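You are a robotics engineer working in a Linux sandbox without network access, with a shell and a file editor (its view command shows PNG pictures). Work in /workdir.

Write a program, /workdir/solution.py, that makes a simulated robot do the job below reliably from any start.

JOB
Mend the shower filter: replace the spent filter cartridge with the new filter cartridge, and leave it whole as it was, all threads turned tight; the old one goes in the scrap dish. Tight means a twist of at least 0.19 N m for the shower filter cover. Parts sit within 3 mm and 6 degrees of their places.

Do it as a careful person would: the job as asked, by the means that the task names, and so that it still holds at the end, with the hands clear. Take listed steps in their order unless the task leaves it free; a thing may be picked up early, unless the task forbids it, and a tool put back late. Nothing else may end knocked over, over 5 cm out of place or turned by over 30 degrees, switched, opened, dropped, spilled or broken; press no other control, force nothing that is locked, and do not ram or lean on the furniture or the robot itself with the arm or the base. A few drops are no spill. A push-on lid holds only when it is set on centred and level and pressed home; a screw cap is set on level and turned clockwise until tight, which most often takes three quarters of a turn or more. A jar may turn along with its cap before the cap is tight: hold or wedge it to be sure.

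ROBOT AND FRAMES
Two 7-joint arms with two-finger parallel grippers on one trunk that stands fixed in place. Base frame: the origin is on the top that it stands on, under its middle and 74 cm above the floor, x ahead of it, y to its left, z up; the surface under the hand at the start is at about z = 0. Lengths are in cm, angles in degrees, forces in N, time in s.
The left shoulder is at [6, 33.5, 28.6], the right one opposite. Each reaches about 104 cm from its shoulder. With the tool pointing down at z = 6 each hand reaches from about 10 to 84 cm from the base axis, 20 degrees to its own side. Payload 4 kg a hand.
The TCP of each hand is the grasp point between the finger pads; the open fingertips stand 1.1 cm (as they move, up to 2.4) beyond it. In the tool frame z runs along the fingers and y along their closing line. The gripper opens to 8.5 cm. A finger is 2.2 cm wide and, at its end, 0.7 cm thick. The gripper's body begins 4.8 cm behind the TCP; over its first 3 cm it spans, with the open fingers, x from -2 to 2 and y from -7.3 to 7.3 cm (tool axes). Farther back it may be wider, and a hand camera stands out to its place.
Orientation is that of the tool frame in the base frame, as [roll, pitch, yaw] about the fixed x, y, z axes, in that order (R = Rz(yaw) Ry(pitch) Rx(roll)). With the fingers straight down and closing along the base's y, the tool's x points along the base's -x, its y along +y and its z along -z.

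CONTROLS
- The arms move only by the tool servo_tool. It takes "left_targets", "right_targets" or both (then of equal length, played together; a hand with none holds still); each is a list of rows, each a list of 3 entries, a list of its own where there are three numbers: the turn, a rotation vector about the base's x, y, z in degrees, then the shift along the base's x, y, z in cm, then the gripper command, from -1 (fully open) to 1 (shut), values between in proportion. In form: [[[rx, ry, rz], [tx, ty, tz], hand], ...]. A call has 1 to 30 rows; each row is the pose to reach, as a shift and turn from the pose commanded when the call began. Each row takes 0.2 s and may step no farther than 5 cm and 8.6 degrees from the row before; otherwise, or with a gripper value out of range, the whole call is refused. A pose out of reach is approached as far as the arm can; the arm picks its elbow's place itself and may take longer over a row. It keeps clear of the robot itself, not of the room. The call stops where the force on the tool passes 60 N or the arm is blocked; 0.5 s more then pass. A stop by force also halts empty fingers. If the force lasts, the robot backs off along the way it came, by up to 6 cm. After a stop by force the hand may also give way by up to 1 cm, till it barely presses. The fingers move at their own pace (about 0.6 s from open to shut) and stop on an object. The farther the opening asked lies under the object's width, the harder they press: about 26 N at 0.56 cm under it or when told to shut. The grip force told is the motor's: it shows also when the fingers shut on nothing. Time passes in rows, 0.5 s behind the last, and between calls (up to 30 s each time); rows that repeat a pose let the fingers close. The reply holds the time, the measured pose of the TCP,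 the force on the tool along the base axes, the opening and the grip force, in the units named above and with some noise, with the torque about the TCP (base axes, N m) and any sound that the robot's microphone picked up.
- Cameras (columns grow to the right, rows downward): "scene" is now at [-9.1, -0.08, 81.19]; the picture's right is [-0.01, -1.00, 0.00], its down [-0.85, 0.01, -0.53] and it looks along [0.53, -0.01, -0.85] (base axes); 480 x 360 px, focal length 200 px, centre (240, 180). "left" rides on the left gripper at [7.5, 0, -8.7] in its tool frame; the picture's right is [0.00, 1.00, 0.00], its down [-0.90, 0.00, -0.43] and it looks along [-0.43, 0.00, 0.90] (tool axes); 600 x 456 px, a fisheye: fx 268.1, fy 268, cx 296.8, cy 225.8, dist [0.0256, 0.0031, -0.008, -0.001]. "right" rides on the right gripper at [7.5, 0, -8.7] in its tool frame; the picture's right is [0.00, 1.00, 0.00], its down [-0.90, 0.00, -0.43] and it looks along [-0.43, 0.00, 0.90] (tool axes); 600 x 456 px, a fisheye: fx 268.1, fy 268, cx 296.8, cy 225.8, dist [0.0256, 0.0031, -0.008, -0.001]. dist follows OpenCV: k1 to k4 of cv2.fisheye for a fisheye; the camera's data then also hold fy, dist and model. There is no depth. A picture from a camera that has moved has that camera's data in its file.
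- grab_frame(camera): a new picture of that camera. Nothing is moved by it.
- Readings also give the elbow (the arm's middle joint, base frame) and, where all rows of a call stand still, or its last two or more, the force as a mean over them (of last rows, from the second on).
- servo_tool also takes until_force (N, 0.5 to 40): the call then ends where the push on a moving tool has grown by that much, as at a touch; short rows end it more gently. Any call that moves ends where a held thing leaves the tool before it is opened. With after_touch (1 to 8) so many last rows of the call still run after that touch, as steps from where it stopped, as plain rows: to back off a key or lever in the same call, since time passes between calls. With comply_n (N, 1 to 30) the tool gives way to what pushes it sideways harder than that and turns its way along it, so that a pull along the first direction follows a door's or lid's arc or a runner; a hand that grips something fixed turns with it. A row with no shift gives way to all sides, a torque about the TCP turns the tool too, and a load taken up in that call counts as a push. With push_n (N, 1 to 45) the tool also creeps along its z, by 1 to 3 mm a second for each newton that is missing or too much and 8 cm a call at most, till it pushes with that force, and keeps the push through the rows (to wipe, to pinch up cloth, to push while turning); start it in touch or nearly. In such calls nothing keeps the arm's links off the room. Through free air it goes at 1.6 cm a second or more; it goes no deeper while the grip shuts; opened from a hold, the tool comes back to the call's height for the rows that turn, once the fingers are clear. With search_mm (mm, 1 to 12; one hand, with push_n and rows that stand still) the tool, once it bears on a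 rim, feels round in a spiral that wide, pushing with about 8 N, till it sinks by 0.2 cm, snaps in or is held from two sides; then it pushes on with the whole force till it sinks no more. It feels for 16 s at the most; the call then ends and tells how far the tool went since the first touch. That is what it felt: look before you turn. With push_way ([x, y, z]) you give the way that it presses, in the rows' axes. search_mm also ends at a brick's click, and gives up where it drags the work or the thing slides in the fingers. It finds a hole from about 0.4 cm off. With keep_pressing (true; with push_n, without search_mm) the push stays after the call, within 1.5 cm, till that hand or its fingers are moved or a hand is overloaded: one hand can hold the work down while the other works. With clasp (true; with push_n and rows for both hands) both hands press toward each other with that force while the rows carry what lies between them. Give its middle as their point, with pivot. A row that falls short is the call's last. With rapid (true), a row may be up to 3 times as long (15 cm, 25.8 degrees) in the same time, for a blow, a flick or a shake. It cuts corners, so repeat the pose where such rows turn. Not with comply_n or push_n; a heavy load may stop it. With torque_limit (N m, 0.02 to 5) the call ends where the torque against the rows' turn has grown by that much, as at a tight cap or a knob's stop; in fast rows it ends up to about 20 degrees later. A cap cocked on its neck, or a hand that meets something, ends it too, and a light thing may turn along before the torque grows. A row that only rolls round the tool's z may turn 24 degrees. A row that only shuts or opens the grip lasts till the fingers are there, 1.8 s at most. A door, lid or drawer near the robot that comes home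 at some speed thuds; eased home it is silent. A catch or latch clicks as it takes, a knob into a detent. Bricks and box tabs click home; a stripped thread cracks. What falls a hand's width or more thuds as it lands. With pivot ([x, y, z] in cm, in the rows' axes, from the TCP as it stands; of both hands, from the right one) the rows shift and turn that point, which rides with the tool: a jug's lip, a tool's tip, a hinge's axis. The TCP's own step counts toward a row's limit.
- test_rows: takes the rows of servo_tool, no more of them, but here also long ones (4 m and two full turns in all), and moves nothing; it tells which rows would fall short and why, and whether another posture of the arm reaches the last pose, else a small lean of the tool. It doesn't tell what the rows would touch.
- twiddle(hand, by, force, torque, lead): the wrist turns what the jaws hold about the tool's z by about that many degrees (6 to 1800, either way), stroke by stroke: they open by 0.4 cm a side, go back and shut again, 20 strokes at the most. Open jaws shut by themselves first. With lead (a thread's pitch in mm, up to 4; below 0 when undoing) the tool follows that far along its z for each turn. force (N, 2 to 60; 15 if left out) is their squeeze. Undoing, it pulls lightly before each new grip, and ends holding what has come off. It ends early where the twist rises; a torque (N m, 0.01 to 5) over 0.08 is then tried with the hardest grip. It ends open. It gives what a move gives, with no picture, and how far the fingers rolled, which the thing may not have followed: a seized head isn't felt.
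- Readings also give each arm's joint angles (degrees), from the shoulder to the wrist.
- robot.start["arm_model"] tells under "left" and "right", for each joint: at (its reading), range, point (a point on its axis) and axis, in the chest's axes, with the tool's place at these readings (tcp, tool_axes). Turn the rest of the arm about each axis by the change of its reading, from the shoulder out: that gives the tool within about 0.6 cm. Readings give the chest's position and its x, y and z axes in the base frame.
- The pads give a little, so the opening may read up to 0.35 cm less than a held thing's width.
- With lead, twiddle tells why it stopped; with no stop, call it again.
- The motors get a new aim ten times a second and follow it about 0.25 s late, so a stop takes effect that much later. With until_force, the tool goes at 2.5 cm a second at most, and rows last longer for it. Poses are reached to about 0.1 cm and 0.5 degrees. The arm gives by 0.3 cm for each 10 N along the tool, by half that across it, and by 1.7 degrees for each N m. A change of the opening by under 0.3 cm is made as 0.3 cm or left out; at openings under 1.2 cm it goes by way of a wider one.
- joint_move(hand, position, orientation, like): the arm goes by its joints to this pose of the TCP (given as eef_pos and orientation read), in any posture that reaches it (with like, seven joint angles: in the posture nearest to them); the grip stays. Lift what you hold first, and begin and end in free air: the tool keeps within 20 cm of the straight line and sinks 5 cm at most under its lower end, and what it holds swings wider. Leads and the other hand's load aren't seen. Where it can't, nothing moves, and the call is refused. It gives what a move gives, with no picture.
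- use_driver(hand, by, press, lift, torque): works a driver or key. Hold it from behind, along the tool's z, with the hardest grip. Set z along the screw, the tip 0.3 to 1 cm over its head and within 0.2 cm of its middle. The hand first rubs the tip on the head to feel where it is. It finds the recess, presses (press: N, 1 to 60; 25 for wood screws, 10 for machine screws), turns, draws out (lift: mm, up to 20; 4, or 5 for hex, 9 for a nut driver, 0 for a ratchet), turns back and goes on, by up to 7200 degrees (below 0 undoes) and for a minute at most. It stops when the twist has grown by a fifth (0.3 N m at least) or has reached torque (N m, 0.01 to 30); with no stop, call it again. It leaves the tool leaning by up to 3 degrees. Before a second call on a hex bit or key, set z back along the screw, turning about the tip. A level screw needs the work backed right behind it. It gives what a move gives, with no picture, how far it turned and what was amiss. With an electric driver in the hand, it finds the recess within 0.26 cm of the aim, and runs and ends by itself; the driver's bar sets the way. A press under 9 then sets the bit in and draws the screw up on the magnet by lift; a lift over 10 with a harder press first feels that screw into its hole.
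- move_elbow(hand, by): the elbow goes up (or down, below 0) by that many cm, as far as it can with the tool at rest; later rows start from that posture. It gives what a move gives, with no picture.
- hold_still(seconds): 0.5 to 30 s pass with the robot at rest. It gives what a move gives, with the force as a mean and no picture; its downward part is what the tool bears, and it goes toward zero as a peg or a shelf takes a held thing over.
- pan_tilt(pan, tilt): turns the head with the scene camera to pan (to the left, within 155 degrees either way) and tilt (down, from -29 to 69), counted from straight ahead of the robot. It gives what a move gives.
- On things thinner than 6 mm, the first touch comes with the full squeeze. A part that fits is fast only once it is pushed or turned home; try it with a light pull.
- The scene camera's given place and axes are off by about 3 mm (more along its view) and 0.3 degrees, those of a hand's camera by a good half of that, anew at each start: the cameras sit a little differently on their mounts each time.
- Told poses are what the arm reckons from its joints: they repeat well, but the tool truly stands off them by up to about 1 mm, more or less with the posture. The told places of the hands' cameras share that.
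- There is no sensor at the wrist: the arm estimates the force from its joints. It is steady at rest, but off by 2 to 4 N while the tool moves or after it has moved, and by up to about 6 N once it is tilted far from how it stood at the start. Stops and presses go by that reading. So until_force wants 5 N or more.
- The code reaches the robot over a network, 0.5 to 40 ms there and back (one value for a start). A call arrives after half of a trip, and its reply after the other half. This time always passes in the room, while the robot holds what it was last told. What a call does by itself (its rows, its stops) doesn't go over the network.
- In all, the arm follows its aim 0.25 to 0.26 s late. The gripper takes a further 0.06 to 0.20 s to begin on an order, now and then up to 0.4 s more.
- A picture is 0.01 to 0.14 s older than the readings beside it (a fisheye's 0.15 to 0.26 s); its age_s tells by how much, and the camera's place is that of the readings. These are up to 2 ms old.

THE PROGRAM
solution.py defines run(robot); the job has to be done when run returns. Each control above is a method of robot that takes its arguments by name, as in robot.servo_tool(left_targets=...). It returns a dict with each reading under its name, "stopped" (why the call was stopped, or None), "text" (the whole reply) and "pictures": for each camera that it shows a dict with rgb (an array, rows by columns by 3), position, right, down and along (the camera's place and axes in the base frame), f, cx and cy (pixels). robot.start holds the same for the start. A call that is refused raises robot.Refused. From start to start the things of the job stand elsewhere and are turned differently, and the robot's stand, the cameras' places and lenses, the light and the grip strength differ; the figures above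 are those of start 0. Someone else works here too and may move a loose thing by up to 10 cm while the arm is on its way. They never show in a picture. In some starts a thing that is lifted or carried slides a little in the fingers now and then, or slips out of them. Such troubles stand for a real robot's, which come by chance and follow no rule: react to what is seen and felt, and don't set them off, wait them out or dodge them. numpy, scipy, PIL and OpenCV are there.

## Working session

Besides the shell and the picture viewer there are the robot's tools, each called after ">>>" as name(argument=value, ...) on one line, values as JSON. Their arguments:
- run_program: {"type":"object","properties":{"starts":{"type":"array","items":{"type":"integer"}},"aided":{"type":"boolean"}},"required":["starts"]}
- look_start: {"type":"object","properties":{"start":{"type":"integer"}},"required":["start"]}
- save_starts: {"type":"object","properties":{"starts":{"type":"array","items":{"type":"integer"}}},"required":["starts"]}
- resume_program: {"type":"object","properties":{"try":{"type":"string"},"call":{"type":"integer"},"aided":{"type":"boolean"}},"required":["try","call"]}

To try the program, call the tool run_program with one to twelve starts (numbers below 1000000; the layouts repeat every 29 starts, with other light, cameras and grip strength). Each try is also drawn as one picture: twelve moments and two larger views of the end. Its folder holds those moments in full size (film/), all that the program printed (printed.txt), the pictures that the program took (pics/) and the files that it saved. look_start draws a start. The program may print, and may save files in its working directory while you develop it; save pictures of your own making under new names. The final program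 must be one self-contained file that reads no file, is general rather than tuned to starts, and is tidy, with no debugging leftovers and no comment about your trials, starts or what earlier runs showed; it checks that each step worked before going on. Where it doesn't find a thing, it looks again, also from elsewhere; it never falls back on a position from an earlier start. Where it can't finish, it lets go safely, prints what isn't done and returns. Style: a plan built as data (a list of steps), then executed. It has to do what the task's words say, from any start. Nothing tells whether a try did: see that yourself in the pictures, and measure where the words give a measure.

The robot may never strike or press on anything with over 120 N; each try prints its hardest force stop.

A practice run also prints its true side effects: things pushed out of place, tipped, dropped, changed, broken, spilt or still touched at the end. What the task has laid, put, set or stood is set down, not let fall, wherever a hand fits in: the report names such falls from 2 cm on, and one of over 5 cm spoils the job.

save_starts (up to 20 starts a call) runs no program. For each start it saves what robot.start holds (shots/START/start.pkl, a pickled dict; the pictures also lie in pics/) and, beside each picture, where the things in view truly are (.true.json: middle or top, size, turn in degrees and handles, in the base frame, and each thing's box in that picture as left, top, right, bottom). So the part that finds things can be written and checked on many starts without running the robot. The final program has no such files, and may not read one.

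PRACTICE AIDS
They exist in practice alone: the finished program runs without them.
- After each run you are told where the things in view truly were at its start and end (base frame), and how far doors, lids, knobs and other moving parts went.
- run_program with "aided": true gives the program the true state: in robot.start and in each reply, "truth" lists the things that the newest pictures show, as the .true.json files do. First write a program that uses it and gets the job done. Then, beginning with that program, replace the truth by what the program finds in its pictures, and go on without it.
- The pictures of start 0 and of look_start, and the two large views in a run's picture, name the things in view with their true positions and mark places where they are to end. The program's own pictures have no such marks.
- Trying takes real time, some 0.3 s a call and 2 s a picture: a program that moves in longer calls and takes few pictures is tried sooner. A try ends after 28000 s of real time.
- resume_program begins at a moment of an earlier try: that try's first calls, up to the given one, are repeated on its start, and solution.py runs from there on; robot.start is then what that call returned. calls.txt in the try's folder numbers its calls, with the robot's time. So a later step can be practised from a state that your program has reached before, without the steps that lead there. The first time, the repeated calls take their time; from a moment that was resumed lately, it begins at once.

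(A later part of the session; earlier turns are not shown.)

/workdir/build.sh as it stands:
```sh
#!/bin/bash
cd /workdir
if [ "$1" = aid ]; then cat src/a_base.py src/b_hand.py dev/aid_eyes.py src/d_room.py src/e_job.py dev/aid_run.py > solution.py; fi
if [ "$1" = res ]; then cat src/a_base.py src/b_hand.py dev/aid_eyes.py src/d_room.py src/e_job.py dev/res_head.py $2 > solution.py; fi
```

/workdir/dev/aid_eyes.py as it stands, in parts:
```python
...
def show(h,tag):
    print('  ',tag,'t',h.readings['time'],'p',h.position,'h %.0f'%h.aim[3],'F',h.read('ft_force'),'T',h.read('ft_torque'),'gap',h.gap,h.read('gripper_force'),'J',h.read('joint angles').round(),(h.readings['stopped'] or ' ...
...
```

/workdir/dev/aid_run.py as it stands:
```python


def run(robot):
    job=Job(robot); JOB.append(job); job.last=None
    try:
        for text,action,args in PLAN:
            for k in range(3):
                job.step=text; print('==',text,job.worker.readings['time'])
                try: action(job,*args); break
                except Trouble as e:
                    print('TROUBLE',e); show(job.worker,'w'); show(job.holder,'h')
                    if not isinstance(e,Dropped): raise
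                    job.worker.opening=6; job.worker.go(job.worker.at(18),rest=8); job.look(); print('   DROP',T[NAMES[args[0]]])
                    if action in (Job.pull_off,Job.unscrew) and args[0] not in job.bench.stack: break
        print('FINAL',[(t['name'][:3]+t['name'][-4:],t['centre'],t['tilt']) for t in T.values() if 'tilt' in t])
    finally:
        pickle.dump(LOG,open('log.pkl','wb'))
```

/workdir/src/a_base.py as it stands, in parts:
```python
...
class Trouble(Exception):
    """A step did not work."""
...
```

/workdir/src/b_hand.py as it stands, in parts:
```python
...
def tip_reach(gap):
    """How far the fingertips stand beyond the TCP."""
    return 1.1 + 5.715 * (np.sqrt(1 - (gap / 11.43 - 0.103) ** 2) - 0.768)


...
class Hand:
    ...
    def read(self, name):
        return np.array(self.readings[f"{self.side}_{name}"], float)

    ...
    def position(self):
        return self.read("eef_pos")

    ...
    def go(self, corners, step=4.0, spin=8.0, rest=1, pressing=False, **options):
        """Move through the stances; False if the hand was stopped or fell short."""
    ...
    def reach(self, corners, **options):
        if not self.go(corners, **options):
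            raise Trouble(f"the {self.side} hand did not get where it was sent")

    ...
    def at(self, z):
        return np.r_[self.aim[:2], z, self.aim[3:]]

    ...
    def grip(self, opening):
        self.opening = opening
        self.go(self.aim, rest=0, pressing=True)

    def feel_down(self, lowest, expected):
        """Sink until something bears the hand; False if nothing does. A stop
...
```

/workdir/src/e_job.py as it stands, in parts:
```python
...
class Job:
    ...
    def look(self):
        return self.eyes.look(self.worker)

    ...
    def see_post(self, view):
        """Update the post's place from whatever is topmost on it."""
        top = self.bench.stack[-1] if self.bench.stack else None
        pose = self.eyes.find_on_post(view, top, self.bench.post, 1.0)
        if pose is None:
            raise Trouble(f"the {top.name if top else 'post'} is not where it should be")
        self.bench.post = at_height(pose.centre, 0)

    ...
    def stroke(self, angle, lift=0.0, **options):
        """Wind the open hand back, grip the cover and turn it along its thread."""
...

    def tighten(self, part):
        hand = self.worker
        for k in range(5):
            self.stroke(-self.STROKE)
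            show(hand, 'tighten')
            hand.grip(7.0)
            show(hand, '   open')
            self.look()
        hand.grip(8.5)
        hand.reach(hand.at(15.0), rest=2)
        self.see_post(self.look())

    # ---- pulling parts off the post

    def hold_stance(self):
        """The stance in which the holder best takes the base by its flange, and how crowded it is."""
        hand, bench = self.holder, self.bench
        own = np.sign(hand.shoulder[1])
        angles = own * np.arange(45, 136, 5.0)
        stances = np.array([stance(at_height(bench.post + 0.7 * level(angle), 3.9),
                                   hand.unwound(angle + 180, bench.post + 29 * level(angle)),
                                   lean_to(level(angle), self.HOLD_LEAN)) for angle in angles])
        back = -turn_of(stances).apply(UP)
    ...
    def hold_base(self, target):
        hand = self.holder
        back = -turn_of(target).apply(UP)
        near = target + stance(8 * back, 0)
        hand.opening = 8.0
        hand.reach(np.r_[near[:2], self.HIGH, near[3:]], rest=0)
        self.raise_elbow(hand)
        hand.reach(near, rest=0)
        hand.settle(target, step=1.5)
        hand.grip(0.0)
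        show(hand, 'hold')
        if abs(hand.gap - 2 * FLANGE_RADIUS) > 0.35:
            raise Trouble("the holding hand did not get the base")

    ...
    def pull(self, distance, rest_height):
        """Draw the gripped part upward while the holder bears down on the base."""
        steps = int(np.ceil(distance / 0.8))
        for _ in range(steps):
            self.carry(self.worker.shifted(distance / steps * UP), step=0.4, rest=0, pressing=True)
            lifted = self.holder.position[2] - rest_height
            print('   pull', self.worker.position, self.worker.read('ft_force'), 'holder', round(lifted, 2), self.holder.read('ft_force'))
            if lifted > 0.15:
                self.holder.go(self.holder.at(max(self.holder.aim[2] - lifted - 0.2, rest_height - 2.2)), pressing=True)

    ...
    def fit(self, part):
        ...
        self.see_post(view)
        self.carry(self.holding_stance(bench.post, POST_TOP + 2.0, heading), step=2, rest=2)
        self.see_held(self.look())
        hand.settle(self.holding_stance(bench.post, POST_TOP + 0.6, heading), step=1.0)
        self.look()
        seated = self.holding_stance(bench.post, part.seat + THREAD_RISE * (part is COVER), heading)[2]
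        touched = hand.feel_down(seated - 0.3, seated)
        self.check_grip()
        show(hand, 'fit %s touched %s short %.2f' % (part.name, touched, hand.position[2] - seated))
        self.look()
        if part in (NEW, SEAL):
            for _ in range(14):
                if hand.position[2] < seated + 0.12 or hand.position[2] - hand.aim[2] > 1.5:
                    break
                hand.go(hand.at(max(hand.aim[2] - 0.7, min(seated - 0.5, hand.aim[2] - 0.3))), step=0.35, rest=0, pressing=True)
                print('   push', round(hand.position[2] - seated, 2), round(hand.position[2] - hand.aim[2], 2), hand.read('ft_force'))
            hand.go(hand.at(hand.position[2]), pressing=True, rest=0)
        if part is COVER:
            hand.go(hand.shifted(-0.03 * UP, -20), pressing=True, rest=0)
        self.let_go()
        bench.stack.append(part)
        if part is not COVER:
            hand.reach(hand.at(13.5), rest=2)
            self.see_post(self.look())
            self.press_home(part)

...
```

>>> resume_program(try="025_start5", call=215, aided=true)

```text
start 5: the program ran to its end; ended at 415 s after 81 calls; force stops 0; side effects: none; picture: runs/028_start5/film.png
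truly, at the start (base frame, cm): new filter cartridge middle [35.2, -3.1, 2.9], turned 161.0 degrees; shower filter cover middle [39.9, -19.0, 6.8], turned 90.0 degrees; scrap top [39.3, 23.0, 1.3], turned 90.0 degrees; scrap dish middle [39.3, 23.0, 2.2], turned 90.0 degrees; shower filter work board middle [37.5, -1.0, 0.9], turned 90.0 degrees; shower filter leaflet middle [16.0, 3.9, 13.3], turned 91.0 degrees; shower filter base middle [39.9, -19.0, 4.8], turned 90.0 degrees
truly, at the end (base frame, cm): shower filter cover middle [39.8, -19.0, 6.8], turned 120.0 degrees; spent filter cartridge middle [39.3, 23.0, 3.3], turned 125.0 degrees; scrap top [39.3, 23.0, 1.3], turned 90.0 degrees; shower filter base middle [39.8, -19.0, 4.8], turned 89.0 degrees; shower filter work board middle [37.5, -1.0, 0.9], turned 90.0 degrees; shower filter leaflet middle [16.0, 3.9, 13.3], turned 91.0 degrees
== put the seal back 306.9
   fit seal touched True short 0.74 t 322.2 p [ 39.98 -18.98  10.95] h -45 F [ 0.4 -0.8 -0.3] T [ 0.33  0.14 -0.2 ] gap 2.97 16.6 J [  4.  27. -25. 117.  17.  39. -85.]  
   push 0.5 0.48 [-0.1 -1.1  8.9]
   push -0.05 0.45 [ 0.  -1.7 11.4]
   home touch 0.01
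   home -0.05 [-5.3 -2.4 27.1]
== set the cover on 333.2
   fit cover touched True short 0.08 t 353.0 p [ 39.92 -18.99   8.  ] h -45 F [ 0.3 -2.5 -1.7] T [ 0.45 -0.23  0.01] gap 5.71 24.8 J [  7.  30. -21. 119.  19.  34. -87.] stopped in row 19 (right hand): the force on the tool changed by as much as was asked; the 
== screw the cover tight 355.2
   tighten t 364.6 p [ 39.94 -18.92   7.86] h -119 F [-0.6 -2.3  1.6] T [ 0.34 -0.57 -0.11] gap 5.77 25.9 J [ 66.  44.  66. 121. -53.  52. -88.]  
      open t 365.6 p [ 39.86 -18.96   7.83] h -119 F [-2.5  0.   0.8] T [ 0.23 -0.41 -0.15] gap 7.0 0.0 J [ 65.  43.  65. 121. -53.  52. -87.]  
   tighten t 375.6 p [ 39.96 -18.99   7.74] h -119 F [-0.3 -1.6  1.4] T [ 0.26 -0.04 -0.08] gap 5.67 25.6 J [ 65.  43.  64. 121. -53.  51. -88.]  
      open t 376.5 p [ 39.84 -19.     7.64] h -119 F [ 0.1 -0.3 -0.8] T [0.28 0.01 0.02] gap 7.03 0.1 J [ 65.  43.  64. 122. -53.  50. -88.]  
   tighten t 387.0 p [ 39.91 -18.96   7.54] h -119 F [ 2.9  0.3 -0.3] T [ 0.3  -0.34 -0.13] gap 5.81 25.7 J [ 62.  40.  58. 122. -49.  46. -92.]  
      open t 389.1 p [ 40.04 -18.94   7.54] h -119 F [-2.3 -0.6 -0.3] T [ 0.29 -0.37 -0.12] gap 7.0 0.1 J [ 62.  40.  58. 121. -49.  46. -92.]  
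   tighten t 399.0 p [ 40.07 -18.89   7.54] h -119 F [-0.6 -2.7  4.7] T [ 0.47 -0.22  0.61] gap 5.71 24.3 J [ 64.  43.  64. 122. -53.  50. -87.]  
      open t 400.3 p [ 40.08 -18.88   7.54] h -119 F [-1.2 -2.   0.6] T [ 0.44 -0.29 -0.05] gap 7.03 0.0 J [ 64.  43.  63. 121. -53.  50. -87.]  
   tighten t 410.4 p [ 39.94 -18.91   7.31] h -119 F [-0.7 -0.2  2.8] T [ 0.3  -0.3   0.61] gap 5.71 24.1 J [ 61.  40.  57. 121. -49.  46. -91.]  
      open t 411.4 p [ 39.92 -18.96   7.22] h -119 F [-1.3 -0.7  0.9] T [ 0.34 -0.24 -0.04] gap 7.03 0.1 J [ 61.  40.  57. 122. -49.  46. -91.]  
== take the hands away 413.9
```

```bash
cd /workdir && python - <<'E'
s=open('src/e_job.py').read()
a=s.index('    def tighten(self, part):'); b=s.index('    # ---- pulling parts off the post')
s=s[:a]+'''    def tighten(self, part):
        """Turn the cover down its thread, then on in short strokes until it resists."""
        hand = self.worker
        for angle in [self.STROKE] * 4 + [90.0] * 6:
            self.stroke(-angle)
            twist = hand.read("ft_torque")[2]
            hand.grip(7.0)
            print('   twist', twist, hand.read("ft_torque")[2], hand.readings['stopped'] or '')
            if twist - hand.read("ft_torque")[2] > 0.33:
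                break
        else:
            raise Trouble("the cover did not come tight")
        hand.grip(8.5)
        hand.reach(hand.at(14.5), rest=2)
        self.see_post(self.look())
        top = part.seat + part.height + tip_reach(0.0)
        hand.grip(0.0)
        hand.feel_down(top - 0.6, top)
        print('   cover top', round(hand.position[2] - top, 2))
        hand.reach(hand.at(16.0), rest=0)

'''+s[b:]
s=s.replace("""            print('   pull', self.worker.position, self.worker.read('ft_force'), 'holder', round(lifted, 2), self.holder.read('ft_force'))
""","""            if lifted > 0.1: print('   pull', self.worker.position, self.worker.read('ft_force'), 'holder', round(lifted, 2), self.holder.read('ft_force'))
""").replace("        show(hand, 'hold')\n","        print('   hold', hand.gap, hand.read('joint angles').round())\n")
s=s.replace("""                print('   push', round(hand.position[2] - seated, 2), round(hand.position[2] - hand.aim[2], 2), hand.read('ft_force'))
""","").replace("""            hand.go(hand.at(hand.position[2]), pressing=True, rest=0)
""","""            print('   push', round(hand.position[2] - seated, 2), round(hand.position[2] - hand.aim[2], 2), hand.read('ft_force'))
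            hand.go(hand.at(hand.position[2]), pressing=True, rest=0)
""").replace("show(hand, 'fit %s touched %s short %.2f' % (part.name, touched, hand.position[2] - seated))","print('   fit %s touched %s short %.2f' % (part.name, touched, hand.position[2] - seated))")
open('src/e_job.py','w').write(s)
E
./build.sh aid
```

```text
(no output)
```

>>> run_program(starts=[1,2,4,8,9,13,14,15,16,20,23,24], aided=true)

```text
start 1: the program crashed; ended at 79 s after 44 calls; force stops 0; side effects: sf cover is still touched; picture: runs/029_start1/film.png
truly, at the start (base frame, cm): new filter cartridge middle [40.6, 1.3, 2.9], turned -143.0 degrees; shower filter cover middle [55.8, -13.5, 6.8], turned 135.0 degrees; scrap top [25.7, 15.8, 1.3], turned 135.0 degrees; shower filter leaflet middle [33.6, -27.0, 13.3], turned 127.0 degrees; scrap dish middle [25.7, 15.8, 2.2], turned 135.0 degrees; shower filter work board middle [41.4, -2.5, 0.9], turned 135.0 degrees; shower filter base middle [55.8, -13.5, 4.8], turned 135.0 degrees
truly, at the end (base frame, cm): new filter cartridge middle [40.6, 1.3, 2.9], turned -144.0 degrees; steel sediment screen middle [55.8, -13.5, 7.2], turned 136.0 degrees; filter seal middle [55.8, -13.5, 8.1], turned 136.0 degrees; shower filter cover middle [65.6, -21.7, 7.5], turned 169.0 degrees; spent filter cartridge middle [55.8, -13.5, 4.7], turned 136.0 degrees; scrap top [25.7, 15.8, 1.3], turned 135.0 degrees; shower filter base middle [55.8, -13.5, 4.8], turned 136.0 degrees; shower filter leaflet middle [33.6, -27.0, 13.3], turned 127.0 degrees; shower filter work board middle [41.4, -2.5, 0.9], turned 135.0 degrees
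== find the filter, the new cartridge and the dish 0.0
== make room for the holding hand 23.2
== unscrew the cover 23.2
== put the cover aside 73.0
TROUBLE the cover found no footing
   w t 78.9 p [ 65.51 -21.54  10.55] h 135 F [ 0.  -0.2 -0.4] T [ 0.11  0.   -0.01] gap 5.68 43.4 J [-12.  63. -58.  64.  51.  77.  95.]  
   h t 78.9 p [30.01 58.02 38.03] h -89 F [ 0.3  0.5 -0.5] T [-0.1   0.   -0.06] gap 8.52 0.0 J [-48.   4.  -1.  88.   0.  87. 136.]  
Traceback (most recent call last):
  File "solution.py", line 881, in run
    try: action(job,*args); break
         ~~~~~~^^^^^^^^^^^
  File "solution.py", line 628, in put_aside
    self.set_down(*self.free_spot())
    ~~~~~~~~~~~~~^^^^^^^^^^^^^^^^^^^
  File "solution.py", line 589, in set_down
    raise Trouble(f"the {part.name} found no footing")
<run_path>.Trouble: the cover found no footing

start 2: the program crashed; ended at 306 s after 231 calls; force stops 0; side effects: none; picture: runs/029_start2/film.png
truly, at the start (base frame, cm): new filter cartridge middle [42.5, -2.0, 2.4], turned -175.0 degrees; shower filter cover middle [25.4, -9.8, 6.8], turned 45.0 degrees; scrap top [54.7, 20.3, 1.3], turned 45.0 degrees; shower filter leaflet middle [24.8, 25.8, 13.3], turned 52.0 degrees; scrap dish middle [54.7, 20.3, 2.2], turned 45.0 degrees; shower filter work board middle [36.4, 4.6, 0.9], turned 45.0 degrees; shower filter base middle [25.4, -9.8, 4.8], turned 45.0 degrees
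truly, at the end (base frame, cm): new filter cartridge middle [25.3, -9.8, 4.7], turned 154.0 degrees; steel sediment screen middle [25.3, -9.8, 7.2], turned 1.0 degrees; filter seal middle [25.4, -9.9, 8.5], turned 31.0 degrees; shower filter cover middle [30.5, 1.3, 5.0], turned 103.0 degrees; shower filter base middle [25.3, -9.8, 4.8], turned 45.0 degrees; shower filter work board middle [36.4, 4.6, 0.9], turned 45.0 degrees; shower filter leaflet middle [24.8, 25.8, 13.3], turned 52.0 degrees
== find the filter, the new cartridge and the dish 0.0
== make room for the holding hand 24.4
== unscrew the cover 24.4
== put the cover aside 72.2
== pull the seal off 79.9
   hold 5.85 [-45.  81. -45. 134. -28.  15. 151.]
== put the seal aside 113.6
== take the screen off 121.4
   hold 5.85 [-45.  81. -45. 134. -27.  15. 150.]
== put the screen aside 153.8
== pull the spent cartridge off 162.0
   hold 5.85 [-45.  81. -45. 134. -27.  15. 151.]
== lay the spent cartridge in the dish 204.5
== fit the new cartridge 215.3
   fit new cartridge touched True short 5.59
   push -0.02 0.48 [ 0.9  0.  11.2]
   home touch 0.01
   home -0.02 [-1.9  3.3 24.5]
== put the screen back 254.2
   fit sediment screen touched True short -0.01
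   home touch -0.0
   home 0.01 [-3.   4.6 27.8]
== put the seal back 283.0
   fit seal touched True short 0.81
   push -0.01 0.49 [-1.3 -1.4 11. ]
   not on post {'name': 'filter seal', 'centre': [25.4, -9.9, 8.5], 'size': [3.0, 3.0, 0.9], 'yaw': 31.0, 'tilt': 4, 'foot_top_z': [7.9, 9.1]}
TROUBLE the seal is not where it should be
   w t 305.6 p [25.36 -9.85 13.57] h 60 F [ 0.  -2.1  1. ] T [ 0.21  0.   -0.02] gap 4.48 0.0 J [ 97.  40.  51.  98. -36.  60. -94.]  
   h t 305.6 p [ 29.93 -58.03  38.1 ] h 90 F [-0.9  0.2  2.1] T [-0.03 -0.18  0.06] gap 8.03 0.0 J [-93.   9. -54.  87.   7.  88. 129.]  
Traceback (most recent call last):
  File "solution.py", line 881, in run
    try: action(job,*args); break
         ~~~~~~^^^^^^^^^^^
  File "solution.py", line 834, in fit
    self.see_post(self.look())
    ~~~~~~~~~~~~~^^^^^^^^^^^^^
  File "solution.py", line 508, in see_post
    raise Trouble(f"the {top.name if top else 'post'} is not where it should be")
<run_path>.Trouble: the seal is not where it should be

start 4: the program crashed; ended at 310 s after 237 calls; force stops 0; side effects: none; picture: runs/029_start4/film.png
truly, at the start (base frame, cm): new filter cartridge middle [49.5, 11.9, 2.9], turned 89.0 degrees; shower filter cover middle [32.5, -9.8, 6.8], turned 45.0 degrees; scrap top [61.7, 20.3, 1.3], turned 45.0 degrees; shower filter leaflet middle [24.4, 14.8, 13.3], turned 45.0 degrees; shower filter base middle [32.5, -9.8, 4.8], turned 45.0 degrees; shower filter work board middle [43.5, 4.6, 0.9], turned 45.0 degrees; scrap dish middle [61.7, 20.3, 2.2], turned 45.0 degrees
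truly, at the end (base frame, cm): new filter cartridge middle [32.4, -9.7, 4.7], turned 60.0 degrees; steel sediment screen middle [32.5, -9.7, 7.2], turned 37.0 degrees; filter seal middle [32.4, -9.8, 8.2], turned 29.0 degrees; shower filter cover middle [20.5, -15.7, 5.0], turned 36.0 degrees; spent filter cartridge middle [61.7, 20.2, 3.3], turned 50.0 degrees; scrap top [61.7, 20.3, 1.3], turned 45.0 degrees; shower filter base middle [32.4, -9.7, 4.8], turned 45.0 degrees; shower filter work board middle [43.4, 4.6, 0.9], turned 45.0 degrees; shower filter leaflet middle [24.4, 14.8, 13.3], turned 45.0 degrees; scrap dish middle [61.7, 20.3, 2.2], turned 45.0 degrees
== find the filter, the new cartridge and the dish 0.0
== make room for the holding hand 24.2
== unscrew the cover 24.2
== put the cover aside 73.0
== pull the seal off 80.9
   hold 5.8 [-42.  77. -44. 126. -37.  23. 154.]
== put the seal aside 116.4
== take the screen off 123.3
   hold 5.8 [-42.  77. -44. 126. -36.  22. 153.]
== put the screen aside 154.5
== pull the spent cartridge off 161.8
   MOVED filter seal [40.2, -1.2, 1.4] [39.4, 1.8, 1.4] 0 t 164.0
   hold 5.8 [-42.  77. -44. 126. -36.  22. 153.]
== lay the spent cartridge in the dish 204.7
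== fit the new cartridge 215.5
   fit new cartridge touched True short 5.61
   push -0.03 0.47 [-2.1  2.1 10.9]
   home touch 0.02
   home 0.03 [-2.8  3.9 23. ]
== put the screen back 255.8
   fit sediment screen touched True short 0.03
   home touch 0.02
   home -0.0 [-3.5  4.  22.4]
== put the seal back 283.7
   fit seal touched True short 0.81
   push -0.17 0.63 [-1.5  1.8 13. ]
   not on post {'name': 'filter seal', 'centre': [32.4, -9.8, 8.2], 'size': [3.0, 3.0, 0.9], 'yaw': 29.0, 'tilt': 7, 'foot_top_z': [7.5, 8.9]}
TROUBLE the seal is not where it should be
   w t 309.8 p [32.38 -9.87 13.54] h 75 F [-1.   1.1 -0.9] T [-0.33 -0.13 -0.1 ] gap 4.56 0.0 J [ 93.  48.  62.  91. -46.  69. -96.]  
   h t 309.8 p [ 30.03 -58.06  38.1 ] h 90 F [-0.1  0.8  1.1] T [-0.16  0.12  0.09] gap 8.04 0.0 J [-81.   7. -40.  87.   5.  88. 131.]  
Traceback (most recent call last):
  File "solution.py", line 881, in run
    try: action(job,*args); break
         ~~~~~~^^^^^^^^^^^
  File "solution.py", line 834, in fit
    self.see_post(self.look())
    ~~~~~~~~~~~~~^^^^^^^^^^^^^
  File "solution.py", line 508, in see_post
    raise Trouble(f"the {top.name if top else 'post'} is not where it should be")
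<run_path>.Trouble: the seal is not where it should be

start 8: the program crashed; ended at 318 s after 237 calls; force stops 0; side effects: none; picture: runs/029_start8/film.png
truly, at the start (base frame, cm): new filter cartridge middle [44.4, 2.3, 2.9], turned 74.0 degrees; shower filter cover middle [39.9, -19.0, 6.8], turned 90.0 degrees; scrap top [39.3, 23.0, 1.3], turned 90.0 degrees; shower filter base middle [39.9, -19.0, 4.8], turned 90.0 degrees; shower filter work board middle [37.5, -1.0, 0.9], turned 90.0 degrees; scrap dish middle [39.3, 23.0, 2.2], turned 90.0 degrees; shower filter leaflet middle [17.2, -2.3, 13.3], turned 94.0 degrees
truly, at the end (base frame, cm): new filter cartridge middle [40.0, -19.1, 4.7], turned 74.0 degrees; steel sediment screen middle [39.9, -19.1, 7.2], turned 177.0 degrees; filter seal middle [40.0, -19.1, 8.2], turned 103.0 degrees; shower filter cover middle [41.1, -31.5, 5.0], turned 120.0 degrees; spent filter cartridge middle [39.3, 22.9, 3.3], turned 115.0 degrees; scrap top [39.3, 22.9, 1.3], turned 90.0 degrees; shower filter base middle [40.0, -19.1, 4.8], turned 90.0 degrees; shower filter work board middle [37.5, -1.1, 0.9], turned 90.0 degrees; shower filter leaflet middle [17.2, -2.3, 13.3], turned 94.0 degrees; scrap dish middle [39.3, 22.9, 2.2], turned 90.0 degrees
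== find the filter, the new cartridge and the dish 0.0
== make room for the holding hand 24.2
== unscrew the cover 24.2
== put the cover aside 72.9
== pull the seal off 79.9
   hold 5.8 [  24.   64.  -10.  102. -101.   53.  166.]
== put the seal aside 120.8
== take the screen off 127.3
   hold 5.8 [ 22.  65. -14. 102. -99.  50. 167.]
== put the screen aside 162.2
== pull the spent cartridge off 170.2
   hold 5.8 [ 20.  65. -16. 102. -98.  48. 168.]
== lay the spent cartridge in the dish 218.3
== fit the new cartridge 229.7
   fit new cartridge touched True short 5.71
   push 0.03 0.53 [-2.7  2.1 12.6]
   home touch -0.01
   home -0.04 [-4.5  0.4 28.8]
== put the screen back 269.5
   fit sediment screen touched True short 0.02
   home touch 0.01
   home -0.01 [-3.9  0.3 29.1]
== put the seal back 293.8
   fit seal touched True short 0.76
   push 0.05 0.55 [-4.  -1.8 12.3]
   not on post {'name': 'filter seal', 'centre': [40.0, -19.1, 8.2], 'size': [3.0, 3.0, 0.9], 'yaw': 103.0, 'tilt': 7, 'foot_top_z': [7.5, 8.9]}
TROUBLE the seal is not where it should be
   w t 318.0 p [ 39.97 -19.13  13.53] h -30 F [ 0.7  1.6 -1.8] T [-0.07 -0.03  0.02] gap 4.53 0.1 J [  2.  24. -27. 115.  16.  44. -68.]  
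   h t 318.0 p [30.06 57.83 38.04] h -89 F [-1.5 -2.1 -0.7] T [ 0.19 -0.18 -0.04] gap 8.0 0.0 J [-28.   4.  20.  89.  -1.  87. 137.]  
Traceback (most recent call last):
  File "solution.py", line 881, in run
    try: action(job,*args); break
         ~~~~~~^^^^^^^^^^^
  File "solution.py", line 834, in fit
    self.see_post(self.look())
    ~~~~~~~~~~~~~^^^^^^^^^^^^^
  File "solution.py", line 508, in see_post
    raise Trouble(f"the {top.name if top else 'post'} is not where it should be")
<run_path>.Trouble: the seal is not where it should be

start 9: the program ran to its end; ended at 407 s after 283 calls; force stops 0; side effects: none; picture: runs/029_start9/film.png
truly, at the start (base frame, cm): new filter cartridge middle [38.3, 13.4, 2.4], turned 45.0 degrees; shower filter cover middle [55.8, -13.5, 6.8], turned 135.0 degrees; scrap top [25.7, 15.8, 1.3], turned 135.0 degrees; shower filter base middle [55.8, -13.5, 4.8], turned 135.0 degrees; shower filter leaflet middle [25.3, -21.4, 13.3], turned 136.0 degrees; shower filter work board middle [41.4, -2.5, 0.9], turned 135.0 degrees; scrap dish middle [25.7, 15.8, 2.2], turned 135.0 degrees
truly, at the end (base frame, cm): new filter cartridge middle [55.9, -13.5, 4.7], turned 45.0 degrees; shower filter cover middle [55.9, -13.5, 6.8], turned 168.0 degrees; spent filter cartridge middle [25.8, 15.7, 3.3], turned 175.0 degrees; scrap top [25.8, 15.8, 1.3], turned 135.0 degrees; shower filter base middle [55.9, -13.5, 4.8], turned 134.0 degrees; shower filter work board middle [41.5, -2.5, 0.9], turned 135.0 degrees; shower filter leaflet middle [25.3, -21.4, 13.3], turned 136.0 degrees
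== find the filter, the new cartridge and the dish 0.0
== make room for the holding hand 24.9
== unscrew the cover 24.9
   SLID cover unscrew [ 0.02 -0.    0.56] [0.26 0.07 0.6 ] 4 t 76.9
== put the cover aside 76.9
== pull the seal off 84.0
   hold 5.81 [  6.  74. -24.  74. -61.  50. 135.]
== put the seal aside 126.8
== take the screen off 133.7
   hold 5.81 [ 11.  72. -15.  74. -69.  56. 139.]
== put the screen aside 170.9
== pull the spent cartridge off 178.5
   hold 5.81 [ 10.  72. -16.  74. -68.  55. 138.]
== lay the spent cartridge in the dish 225.3
== fit the new cartridge 236.8
   fit new cartridge touched True short 5.66
   push 0.08 0.58 [-2.8 -1.2  9.7]
   home touch 0.08
   home 0.02 [-3.7 -1.4 18.6]
== put the screen back 277.7
   fit sediment screen touched True short 0.02
   home touch 0.04
   home 0.02 [-6.6 -4.5 20.3]
== put the seal back 302.3
   fit seal touched True short 0.47
   push 0.1 0.94 [-6.1 -3.5 14.8]
   home touch 0.18
   home -0.01 [-7.1 -2.2 21.2]
== set the cover on 333.2
   fit cover touched True short 0.04
== screw the cover tight 353.5
   twist 0.06 0.12 
   twist 0.16 0.12 
   twist 0.15 0.2 
   twist 0.9 0.1 
   cover top -0.04
== take the hands away 405.8
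FINAL [('newidge', [55.9, -13.5, 4.7], 0), ('shoover', [55.9, -13.5, 6.8], 0), ('shobase', [55.9, -13.5, 4.8], 0), ('shoflet', [25.3, -21.4, 13.3], 0), ('shooard', [41.5, -2.5, 0.9], 0), ('scrdish', [25.8, 15.8, 2.2], 0), ('stereen', [55.8, -13.5, 7.2], 0), ('filseal', [55.9, -13.5, 8.1], 0), ('speidge', [25.8, 15.7, 3.3], 0)]

start 13: the program crashed; ended at 80 s after 43 calls; force stops 0; side effects: none; picture: runs/029_start13/film.png
truly, at the start (base frame, cm): new filter cartridge middle [33.2, 0.5, 2.9], turned -127.0 degrees; shower filter cover middle [25.4, -9.8, 6.8], turned 45.0 degrees; scrap top [54.7, 20.3, 1.3], turned 45.0 degrees; shower filter leaflet middle [28.9, 25.8, 13.3], turned 48.0 degrees; scrap dish middle [54.7, 20.3, 2.2], turned 45.0 degrees; shower filter work board middle [36.4, 4.6, 0.9], turned 45.0 degrees; shower filter base middle [25.4, -9.8, 4.8], turned 45.0 degrees
truly, at the end (base frame, cm): new filter cartridge middle [33.2, 0.5, 2.9], turned -127.0 degrees; shower filter cover middle [25.4, -9.8, 7.4], turned 108.0 degrees; scrap top [54.6, 20.3, 1.3], turned 45.0 degrees; shower filter base middle [25.4, -9.8, 4.8], turned 46.0 degrees; shower filter work board middle [36.4, 4.6, 0.9], turned 45.0 degrees; shower filter leaflet middle [28.9, 25.8, 13.3], turned 48.0 degrees; scrap dish middle [54.6, 20.3, 2.2], turned 45.0 degrees
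== find the filter, the new cartridge and the dish 0.0
== make room for the holding hand 25.5
== unscrew the cover 25.5
TROUBLE the cover slipped out of the fingers
   w t 74.1 p [25.36 -9.76 15.41] h 76 F [0.5 0.2 0.4] T [ 0.1  -0.03  0.07] gap 0.0 19.1 J [ 106.   48.   72.   97.  -47.   72. -100.] stopped in row 6 (left hand): the held thing left the tool; the commanded pose is now the  
   h t 74.1 p [ 29.93 -58.06  38.01] h 84 F [1.8 0.2 0.2] T [-0.09  0.29  0.  ] gap 8.52 0.0 J [ 68. -30.  78.  90.  30.  96.  95.] stopped in row 6 (left hand): the held thing left the tool; the commanded pose is now the  
   MOVED shower filter cover [25.4, -9.8, 6.8] [25.4, -9.8, 7.4] 0 t 76.4
   DROP {'name': 'shower filter cover', 'centre': [25.4, -9.8, 7.4], 'size': [5.8, 5.8, 8.2], 'yaw': 108.0, 'tilt': 0, 'foot_top_z': [3.3, 11.5]}
== put the cover aside 76.4
== pull the seal off 77.8
Traceback (most recent call last):
  File "solution.py", line 881, in run
    try: action(job,*args); break
         ~~~~~~^^^^^^^^^^^
  File "solution.py", line 772, in pull_off
    self.see_post(self.look())
    ~~~~~~~~~~~~~^^^^^^^^^^^^^
  File "solution.py", line 506, in see_post
    pose = self.eyes.find_on_post(view, top, self.bench.post, 1.0)
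  File "solution.py", line 307, in find_on_post
    t=T[NAMES[part] if part else 'shower filter base']
      ~^^^^^^^^^^^^^^^^^^^^^^^^^^^^^^^^^^^^^^^^^^^^^^^
KeyError: 'filter seal'

start 14: the program ran to its end; ended at 424 s after 304 calls; force stops 0; side effects: none; picture: runs/029_start14/film.png
truly, at the start (base frame, cm): new filter cartridge middle [39.7, -7.8, 2.9], turned 154.0 degrees; shower filter cover middle [31.0, -9.9, 6.8], turned 0.0 degrees; scrap top [73.0, -9.3, 1.3], turned 0.0 degrees; shower filter leaflet middle [60.8, 12.7, 13.3], turned 3.0 degrees; shower filter work board middle [49.0, -7.5, 0.9], turned 0.0 degrees; scrap dish middle [73.0, -9.3, 2.2], turned 0.0 degrees; shower filter base middle [31.0, -9.9, 4.8], turned 0.0 degrees
truly, at the end (base frame, cm): new filter cartridge middle [31.0, -9.9, 4.7], turned 152.0 degrees; shower filter cover middle [31.0, -9.9, 6.8], turned 15.0 degrees; spent filter cartridge middle [72.9, -9.3, 3.3], turned 57.0 degrees; scrap top [73.0, -9.3, 1.3], turned 0.0 degrees; shower filter base middle [31.0, -9.9, 4.8], turned -1.0 degrees; shower filter work board middle [49.0, -7.5, 0.9], turned 0.0 degrees; shower filter leaflet middle [60.9, 12.7, 13.3], turned 3.0 degrees
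== find the filter, the new cartridge and the dish 0.0
== make room for the holding hand 24.1
== unscrew the cover 38.8
== put the cover aside 87.6
== pull the seal off 95.5
   hold 5.8 [-20.  98. -69. 123. -43. -14. 149.]
== put the seal aside 135.9
== take the screen off 142.8
   hold 5.8 [-20.  98. -69. 123. -42. -14. 149.]
== put the screen aside 179.9
== pull the spent cartridge off 186.9
   hold 5.8 [-18.  95. -66. 123. -29. -11. 134.]
== lay the spent cartridge in the dish 235.4
== fit the new cartridge 246.1
   fit new cartridge touched True short 5.69
   push 0.05 0.55 [-0.5  2.2 12.1]
   home touch -0.0
   home -0.02 [-3.9 -2.  30.3]
== put the screen back 282.4
   fit sediment screen touched True short 0.06
   home touch -0.01
   home -0.02 [-3.  -3.9 29.9]
== put the seal back 306.7
TROUBLE the seal slipped out of the fingers
   w t 314.6 p [25.   -5.63  7.31] h -60 F [-1.7  1.   1.4] T [-0.15 -0.24 -0.07] gap 2.41 0.0 J [  51.   27.   -5.  126.    5.   28. -120.] stopped in row 3 (right hand): the held thing left the tool; the commanded pose is now the 
   h t 314.6 p [29.93 58.02 38.  ] h -86 F [ 1.1 -3.   0.3] T [ 0.43  0.13 -0.08] gap 8.0 0.1 J [-106.   21.  -84.   87.   21.   91.  109.] stopped in row 3 (right hand): the held thing left the tool; the commanded pose is now the 
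   DROP {'name': 'filter seal', 'centre': [21.0, -5.8, 1.4], 'size': [3.0, 3.0, 0.9], 'yaw': 45.0, 'tilt': 0, 'foot_top_z': [0.9, 1.8]}
== put the seal back 317.3
   fit seal touched True short 0.71
   push 0.11 0.61 [-0.3 -2.5 12.9]
   home touch 0.15
   home -0.04 [-1.4 -5.8 31. ]
== set the cover on 354.9
   fit cover touched True short -0.02
== screw the cover tight 375.8
   twist 0.07 0.03 
   twist -0.07 -0.03 
   twist 0.05 0.07 
   twist 0.75 0.12 
   cover top 0.0
== take the hands away 422.1
FINAL [('newidge', [31.0, -9.9, 4.7], 0), ('shoover', [31.0, -9.9, 6.8], 0), ('shoflet', [60.9, 12.7, 13.3], 0), ('shooard', [49.0, -7.5, 0.9], 0), ('scrdish', [73.0, -9.3, 2.2], 0), ('shobase', [31.0, -9.9, 4.8], 0), ('stereen', [30.9, -9.9, 7.2], 0), ('filseal', [30.9, -9.8, 8.1], 0), ('speidge', [72.9, -9.3, 3.3], 0)]

start 15: the program ran to its end; ended at 417 s after 288 calls; force stops 0; side effects: none; picture: runs/029_start15/film.png
truly, at the start (base frame, cm): new filter cartridge middle [24.2, 16.4, 2.9], turned 68.0 degrees; shower filter cover middle [25.1, 24.0, 6.8], turned -90.0 degrees; scrap top [25.7, -18.0, 1.3], turned -90.0 degrees; shower filter leaflet middle [53.5, 9.7, 13.3], turned -105.0 degrees; shower filter work board middle [27.5, 6.0, 0.9], turned -90.0 degrees; shower filter base middle [25.1, 24.0, 4.8], turned -90.0 degrees; scrap dish middle [25.7, -18.0, 2.2], turned -90.0 degrees
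truly, at the end (base frame, cm): new filter cartridge middle [25.0, 24.0, 4.7], turned 67.0 degrees; shower filter cover middle [25.0, 23.9, 6.8], turned -65.0 degrees; spent filter cartridge middle [25.6, -18.1, 3.3], turned 15.0 degrees; scrap top [25.7, -18.1, 1.3], turned -90.0 degrees; shower filter base middle [25.0, 23.9, 4.8], turned -91.0 degrees; shower filter work board middle [27.4, 5.9, 0.9], turned -90.0 degrees; shower filter leaflet middle [53.5, 9.7, 13.3], turned -105.0 degrees
== find the filter, the new cartridge and the dish 0.0
== make room for the holding hand 22.3
== unscrew the cover 22.3
== put the cover aside 74.3
== pull the seal off 82.2
   hold 5.8 [-63.  71. -32. 128. -15.  39. 152.]
== put the seal aside 128.2
== take the screen off 136.2
   hold 5.8 [-62.  70. -30. 128. -17.  40. 154.]
== put the screen aside 168.9
== pull the spent cartridge off 181.4
   hold 5.8 [-62.  70. -30. 128. -17.  40. 155.]
== lay the spent cartridge in the dish 230.8
== fit the new cartridge 241.8
   fit new cartridge touched True short 5.72
   push 0.06 0.86 [-2.1 -3.5 12.7]
   home touch 0.06
   home 0.03 [-3.6 -7.3 18.9]
== put the screen back 281.6
   fit sediment screen touched False short 0.00
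   home touch 0.02
   home 0.01 [-2.1 -6.6 17.5]
== put the seal back 309.1
   fit seal touched True short 0.52
   push 0.01 0.81 [-1.  -3.4 10.1]
   home touch 0.01
   home -0.02 [-1.9 -6.2 17.9]
== set the cover on 340.9
   fit cover touched True short 0.00
== screw the cover tight 364.0
   twist 0.03 0.0 
   twist 0.12 0.02 
   twist 0.07 0.06 
   twist 0.57 -0.07 
   cover top 0.01
== take the hands away 415.2
FINAL [('newidge', [25.0, 24.0, 4.7], 0), ('shoover', [25.0, 23.9, 6.8], 0), ('shoflet', [53.5, 9.7, 13.3], 0), ('shooard', [27.4, 5.9, 0.9], 0), ('shobase', [25.0, 23.9, 4.8], 0), ('scrdish', [25.7, -18.1, 2.2], 0), ('stereen', [25.0, 23.9, 7.2], 0), ('filseal', [25.1, 24.0, 8.1], 0), ('speidge', [25.6, -18.1, 3.3], 0)]

start 16: the program ran to its end; ended at 428 s after 304 calls; force stops 0; side effects: none; picture: runs/029_start16/film.png
truly, at the start (base frame, cm): new filter cartridge middle [18.4, 11.9, 2.4], turned -33.0 degrees; shower filter cover middle [25.1, 24.0, 6.8], turned -90.0 degrees; scrap top [25.7, -18.0, 1.3], turned -90.0 degrees; shower filter leaflet middle [50.7, 7.7, 13.3], turned -88.0 degrees; shower filter work board middle [27.5, 6.0, 0.9], turned -90.0 degrees; shower filter base middle [25.1, 24.0, 4.8], turned -90.0 degrees; scrap dish middle [25.7, -18.0, 2.2], turned -90.0 degrees
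truly, at the end (base frame, cm): new filter cartridge middle [25.0, 24.0, 4.7], turned -32.0 degrees; shower filter cover middle [25.0, 23.9, 6.8], turned -50.0 degrees; shower filter base middle [25.0, 23.9, 4.8], turned -91.0 degrees; shower filter work board middle [27.4, 6.0, 0.9], turned -90.0 degrees; shower filter leaflet middle [50.7, 7.7, 13.3], turned -88.0 degrees
== find the filter, the new cartridge and the dish 0.0
== make room for the holding hand 25.0
== unscrew the cover 25.0
== put the cover aside 78.4
== pull the seal off 86.0
   hold 5.81 [-63.  70. -31. 128. -16.  39. 154.]
== put the seal aside 130.7
== take the screen off 138.4
   hold 5.81 [-64.  70. -32. 129. -15.  39. 153.]
== put the screen aside 170.2
== pull the spent cartridge off 178.5
   hold 5.81 [-64.  71. -32. 128. -14.  39. 152.]
== lay the spent cartridge in the dish 221.5
== fit the new cartridge 232.3
   SLID new cartridge pick_up [ 0.02 -0.    1.53] [-0.46  0.19  3.48] 6 t 240.1
   fit new cartridge touched True short 5.75
   push -0.02 1.08 [-1.4 -0.9 16. ]
   home touch 0.15
   home -0.01 [-2.1 -5.5 19.3]
== put the screen back 274.2
   fit sediment screen touched True short -0.03
   home touch -0.0
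   home -0.02 [-0.3 -4.8 19.5]
== put the seal back 303.2
TROUBLE the seal slipped out of the fingers
   w t 313.9 p [23.53  7.05  8.87] h -60 F [ 1.   0.2 -0.3] T [ 0.   -0.1   0.04] gap 2.36 0.1 J [  74.   34.   11.  106.   -9.   41. -118.] stopped in row 4 (right hand): the held thing left the tool; the commanded pose is now the 
   h t 313.9 p [29.95 58.02 38.09] h -89 F [-0.2 -0.2  0.6] T [ 0.05 -0.28 -0.02] gap 8.02 0.1 J [-81.   7. -39.  87.   4.  87. 131.] stopped in row 4 (right hand): the held thing left the tool; the commanded pose is now the 
   DROP {'name': 'filter seal', 'centre': [23.7, 4.5, 1.4], 'size': [3.0, 3.0, 0.9], 'yaw': -44.0, 'tilt': 0, 'foot_top_z': [0.9, 1.8]}
== put the seal back 316.6
   fit seal touched True short 0.61
   push -0.05 1.35 [ 0.  -4.7 19.5]
   home touch 0.01
   home -0.05 [-1.5 -3.7 18.4]
== set the cover on 352.5
   fit cover touched True short 0.02
== screw the cover tight 375.0
   twist 0.18 0.13 
   twist 0.03 -0.01 
   twist -0.01 -0.01 
   twist 0.79 0.14 
   cover top 0.0
== take the hands away 426.3
FINAL [('newidge', [25.0, 24.0, 4.7], 0), ('shoover', [25.0, 23.9, 6.8], 0), ('shoflet', [50.7, 7.7, 13.3], 0), ('shooard', [27.4, 6.0, 0.9], 0), ('shobase', [25.0, 23.9, 4.8], 0), ('scrdish', [25.6, -18.0, 2.2], 0), ('stereen', [24.9, 24.0, 7.2], 0), ('filseal', [25.0, 24.0, 8.0], 0), ('speidge', [25.6, -18.2, 3.3], 0)]

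start 20: the program ran to its end; ended at 433 s after 300 calls; force stops 0; side effects: none; picture: runs/029_start20/film.png
truly, at the start (base frame, cm): new filter cartridge middle [44.8, -15.6, 2.9], turned 157.0 degrees; shower filter cover middle [44.9, -24.0, 6.8], turned 90.0 degrees; scrap top [44.3, 18.0, 1.3], turned 90.0 degrees; shower filter base middle [44.9, -24.0, 4.8], turned 90.0 degrees; shower filter work board middle [42.5, -6.0, 0.9], turned 90.0 degrees; scrap dish middle [44.3, 18.0, 2.2], turned 90.0 degrees; shower filter leaflet middle [18.3, 2.6, 13.3], turned 92.0 degrees
truly, at the end (base frame, cm): new filter cartridge middle [44.9, -24.0, 4.7], turned 140.0 degrees; shower filter cover middle [44.9, -24.0, 6.8], turned 110.0 degrees; spent filter cartridge middle [44.3, 17.9, 3.3], turned 116.0 degrees; scrap top [44.3, 18.0, 1.3], turned 90.0 degrees; shower filter base middle [44.9, -24.0, 4.8], turned 89.0 degrees; shower filter work board middle [42.5, -6.0, 0.9], turned 90.0 degrees; shower filter leaflet middle [18.3, 2.6, 13.3], turned 92.0 degrees
== find the filter, the new cartridge and the dish 0.0
== make room for the holding hand 24.3
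== unscrew the cover 43.5
== put the cover aside 96.1
== pull the seal off 103.5
   hold 5.8 [ 28.  67.  -8.  87. -95.  52. 153.]
== put the seal aside 147.1
== take the screen off 154.0
   hold 5.8 [ 26.  68. -12.  87. -93.  49. 153.]
== put the screen aside 192.5
== pull the spent cartridge off 200.9
   hold 5.8 [ 23.  69. -16.  87. -91.  46. 154.]
== lay the spent cartridge in the dish 249.1
== fit the new cartridge 260.8
   fit new cartridge touched True short 5.67
   push -0.01 0.49 [-1.7 -0.3 12.4]
   home touch 0.01
   home -0.01 [-4.7 -0.1 25. ]
== put the screen back 298.7
   fit sediment screen touched True short -0.01
   home touch 0.01
   home -0.02 [-6.  -0.6 27.6]
== put the seal back 328.0
   fit seal touched True short 0.71
   push 0.02 0.82 [-3.3 -2.  16.1]
   home touch 0.05
   home -0.05 [-5.5  1.7 26.3]
== set the cover on 360.3
   fit cover touched True short 0.04
== screw the cover tight 381.1
   twist -0.08 0.01 
   twist 0.05 -0.03 
   twist 0.11 0.03 
   twist 0.74 0.04 
   cover top 0.0
== take the hands away 431.1
FINAL [('newidge', [44.9, -24.0, 4.7], 0), ('shoover', [44.9, -24.0, 6.8], 0), ('shobase', [44.9, -24.0, 4.8], 0), ('shooard', [42.5, -6.0, 0.9], 0), ('scrdish', [44.3, 18.0, 2.2], 0), ('shoflet', [18.3, 2.6, 13.3], 0), ('stereen', [44.9, -24.0, 7.2], 0), ('filseal', [45.0, -24.0, 8.1], 0), ('speidge', [44.3, 17.9, 3.3], 0)]

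start 23: the program ran to its end; ended at 403 s after 288 calls; force stops 0; side effects: none; picture: runs/029_start23/film.png
truly, at the start (base frame, cm): new filter cartridge middle [37.0, -11.6, 2.9], turned 89.0 degrees; shower filter cover middle [26.0, -14.9, 6.8], turned 0.0 degrees; scrap top [68.0, -14.3, 1.3], turned 0.0 degrees; shower filter leaflet middle [33.9, 10.5, 13.3], turned 4.0 degrees; shower filter work board middle [44.0, -12.5, 0.9], turned 0.0 degrees; shower filter base middle [26.0, -14.9, 4.8], turned 0.0 degrees; scrap dish middle [68.0, -14.3, 2.2], turned 0.0 degrees
truly, at the end (base frame, cm): shower filter cover middle [25.9, -14.8, 6.8], turned 58.0 degrees; spent filter cartridge middle [67.8, -14.4, 3.3], turned -5.0 degrees; scrap top [67.9, -14.3, 1.3], turned 0.0 degrees; shower filter base middle [25.9, -14.8, 4.8], turned -1.0 degrees; shower filter work board middle [43.9, -12.5, 0.9], turned 0.0 degrees; shower filter leaflet middle [33.9, 10.5, 13.3], turned 4.0 degrees
== find the filter, the new cartridge and the dish 0.0
== make room for the holding hand 23.1
== unscrew the cover 23.1
== put the cover aside 72.9
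== pull the seal off 81.3
   hold 5.8 [-49.  74. -34. 135. -41.  25. 169.]
== put the seal aside 120.0
== take the screen off 127.6
   hold 5.8 [-55.  78. -41. 135. -22.  20. 150.]
== put the screen aside 161.5
== pull the spent cartridge off 171.5
   hold 5.8 [-55.  78. -41. 135. -22.  20. 151.]
== lay the spent cartridge in the dish 217.0
== fit the new cartridge 229.4
   fit new cartridge touched True short 5.74
   push 0.04 0.84 [-2.8  3.4 17.4]
   home touch -0.0
   home -0.02 [-2.1  3.5 23.3]
== put the screen back 270.0
   fit sediment screen touched True short 0.02
   home touch -0.02
   home -0.04 [-3.1  4.6 20.4]
== put the seal back 299.7
   fit seal touched True short 0.89
   push -0.01 0.79 [-0.6  1.1 14. ]
   home touch -0.02
   home -0.06 [-4.4  4.9 19.6]
== set the cover on 328.3
   fit cover touched True short 0.03
== screw the cover tight 349.8
   twist -0.04 0.0 
   twist -0.09 0.09 
   twist 0.0 -0.04 
   twist 0.88 0.01 
   cover top -0.02
== take the hands away 401.0
FINAL [('newidge', [25.9, -14.9, 4.7], 0), ('shoover', [25.9, -14.8, 6.8], 0), ('shoflet', [33.9, 10.5, 13.3], 0), ('shooard', [43.9, -12.5, 0.9], 0), ('shobase', [25.9, -14.8, 4.8], 0), ('scrdish', [67.9, -14.3, 2.2], 0), ('stereen', [25.9, -14.8, 7.2], 0), ('filseal', [25.9, -14.9, 8.1], 0), ('speidge', [67.8, -14.4, 3.3], 0)]

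start 24: the program ran to its end; ended at 432 s after 301 calls; force stops 0; side effects: none; picture: runs/029_start24/film.png
truly, at the start (base frame, cm): new filter cartridge middle [50.3, -2.2, 2.9], turned -20.0 degrees; shower filter cover middle [55.8, -13.5, 6.8], turned 135.0 degrees; scrap top [25.7, 15.8, 1.3], turned 135.0 degrees; shower filter leaflet middle [34.4, -28.6, 13.3], turned 144.0 degrees; scrap dish middle [25.7, 15.8, 2.2], turned 135.0 degrees; shower filter work board middle [41.4, -2.5, 0.9], turned 135.0 degrees; shower filter base middle [55.8, -13.5, 4.8], turned 135.0 degrees
truly, at the end (base frame, cm): new filter cartridge middle [55.9, -13.5, 4.7], turned -21.0 degrees; shower filter cover middle [55.9, -13.6, 6.8], turned 164.0 degrees; spent filter cartridge middle [25.7, 15.8, 3.3], turned 175.0 degrees; scrap top [25.7, 15.7, 1.3], turned 135.0 degrees; shower filter base middle [55.9, -13.6, 4.8], turned 134.0 degrees; shower filter work board middle [41.4, -2.5, 0.9], turned 135.0 degrees; shower filter leaflet middle [34.4, -28.6, 13.3], turned 144.0 degrees
== find the filter, the new cartridge and the dish 0.0
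== make room for the holding hand 24.0
== unscrew the cover 37.4
== put the cover aside 89.3
== pull the seal off 96.4
   hold 5.8 [  6.  74. -24.  74. -61.  50. 135.]
== put the seal aside 138.7
== take the screen off 148.3
   hold 5.8 [ 10.  72. -15.  74. -70.  55. 139.]
== put the screen aside 188.8
== pull the spent cartridge off 196.6
   hold 5.8 [  9.  72. -17.  74. -68.  54. 138.]
== lay the spent cartridge in the dish 243.9
== fit the new cartridge 255.3
   fit new cartridge touched True short 5.64
   push 0.04 0.54 [-2.8 -2.9  7.6]
   home touch 0.01
   home -0.01 [-5.5 -3.9 20.3]
== put the screen back 296.7
   fit sediment screen touched True short 0.01
   home touch 0.03
   home -0.02 [-4.8 -3.4 18.2]
== put the seal back 325.8
   fit seal touched True short 0.89
   push -0.0 0.8 [-3.  -4.3 12.8]
   home touch 0.03
   home -0.02 [-4.1 -4.  20.2]
== set the cover on 357.3
   fit cover touched True short 0.06
== screw the cover tight 378.5
   twist 0.16 0.14 
   twist -0.03 0.03 
   twist 0.09 0.12 
   twist 1.09 -0.19 
   cover top 0.03
== take the hands away 430.3
FINAL [('newidge', [55.9, -13.5, 4.7], 0), ('shoover', [55.9, -13.6, 6.8], 0), ('shoflet', [34.4, -28.6, 13.3], 0), ('scrdish', [25.7, 15.7, 2.2], 0), ('shooard', [41.4, -2.5, 0.9], 0), ('shobase', [55.9, -13.6, 4.8], 0), ('stereen', [55.9, -13.6, 7.2], 0), ('filseal', [55.9, -13.5, 8.1], 0), ('speidge', [25.7, 15.8, 3.3], 0)]
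```

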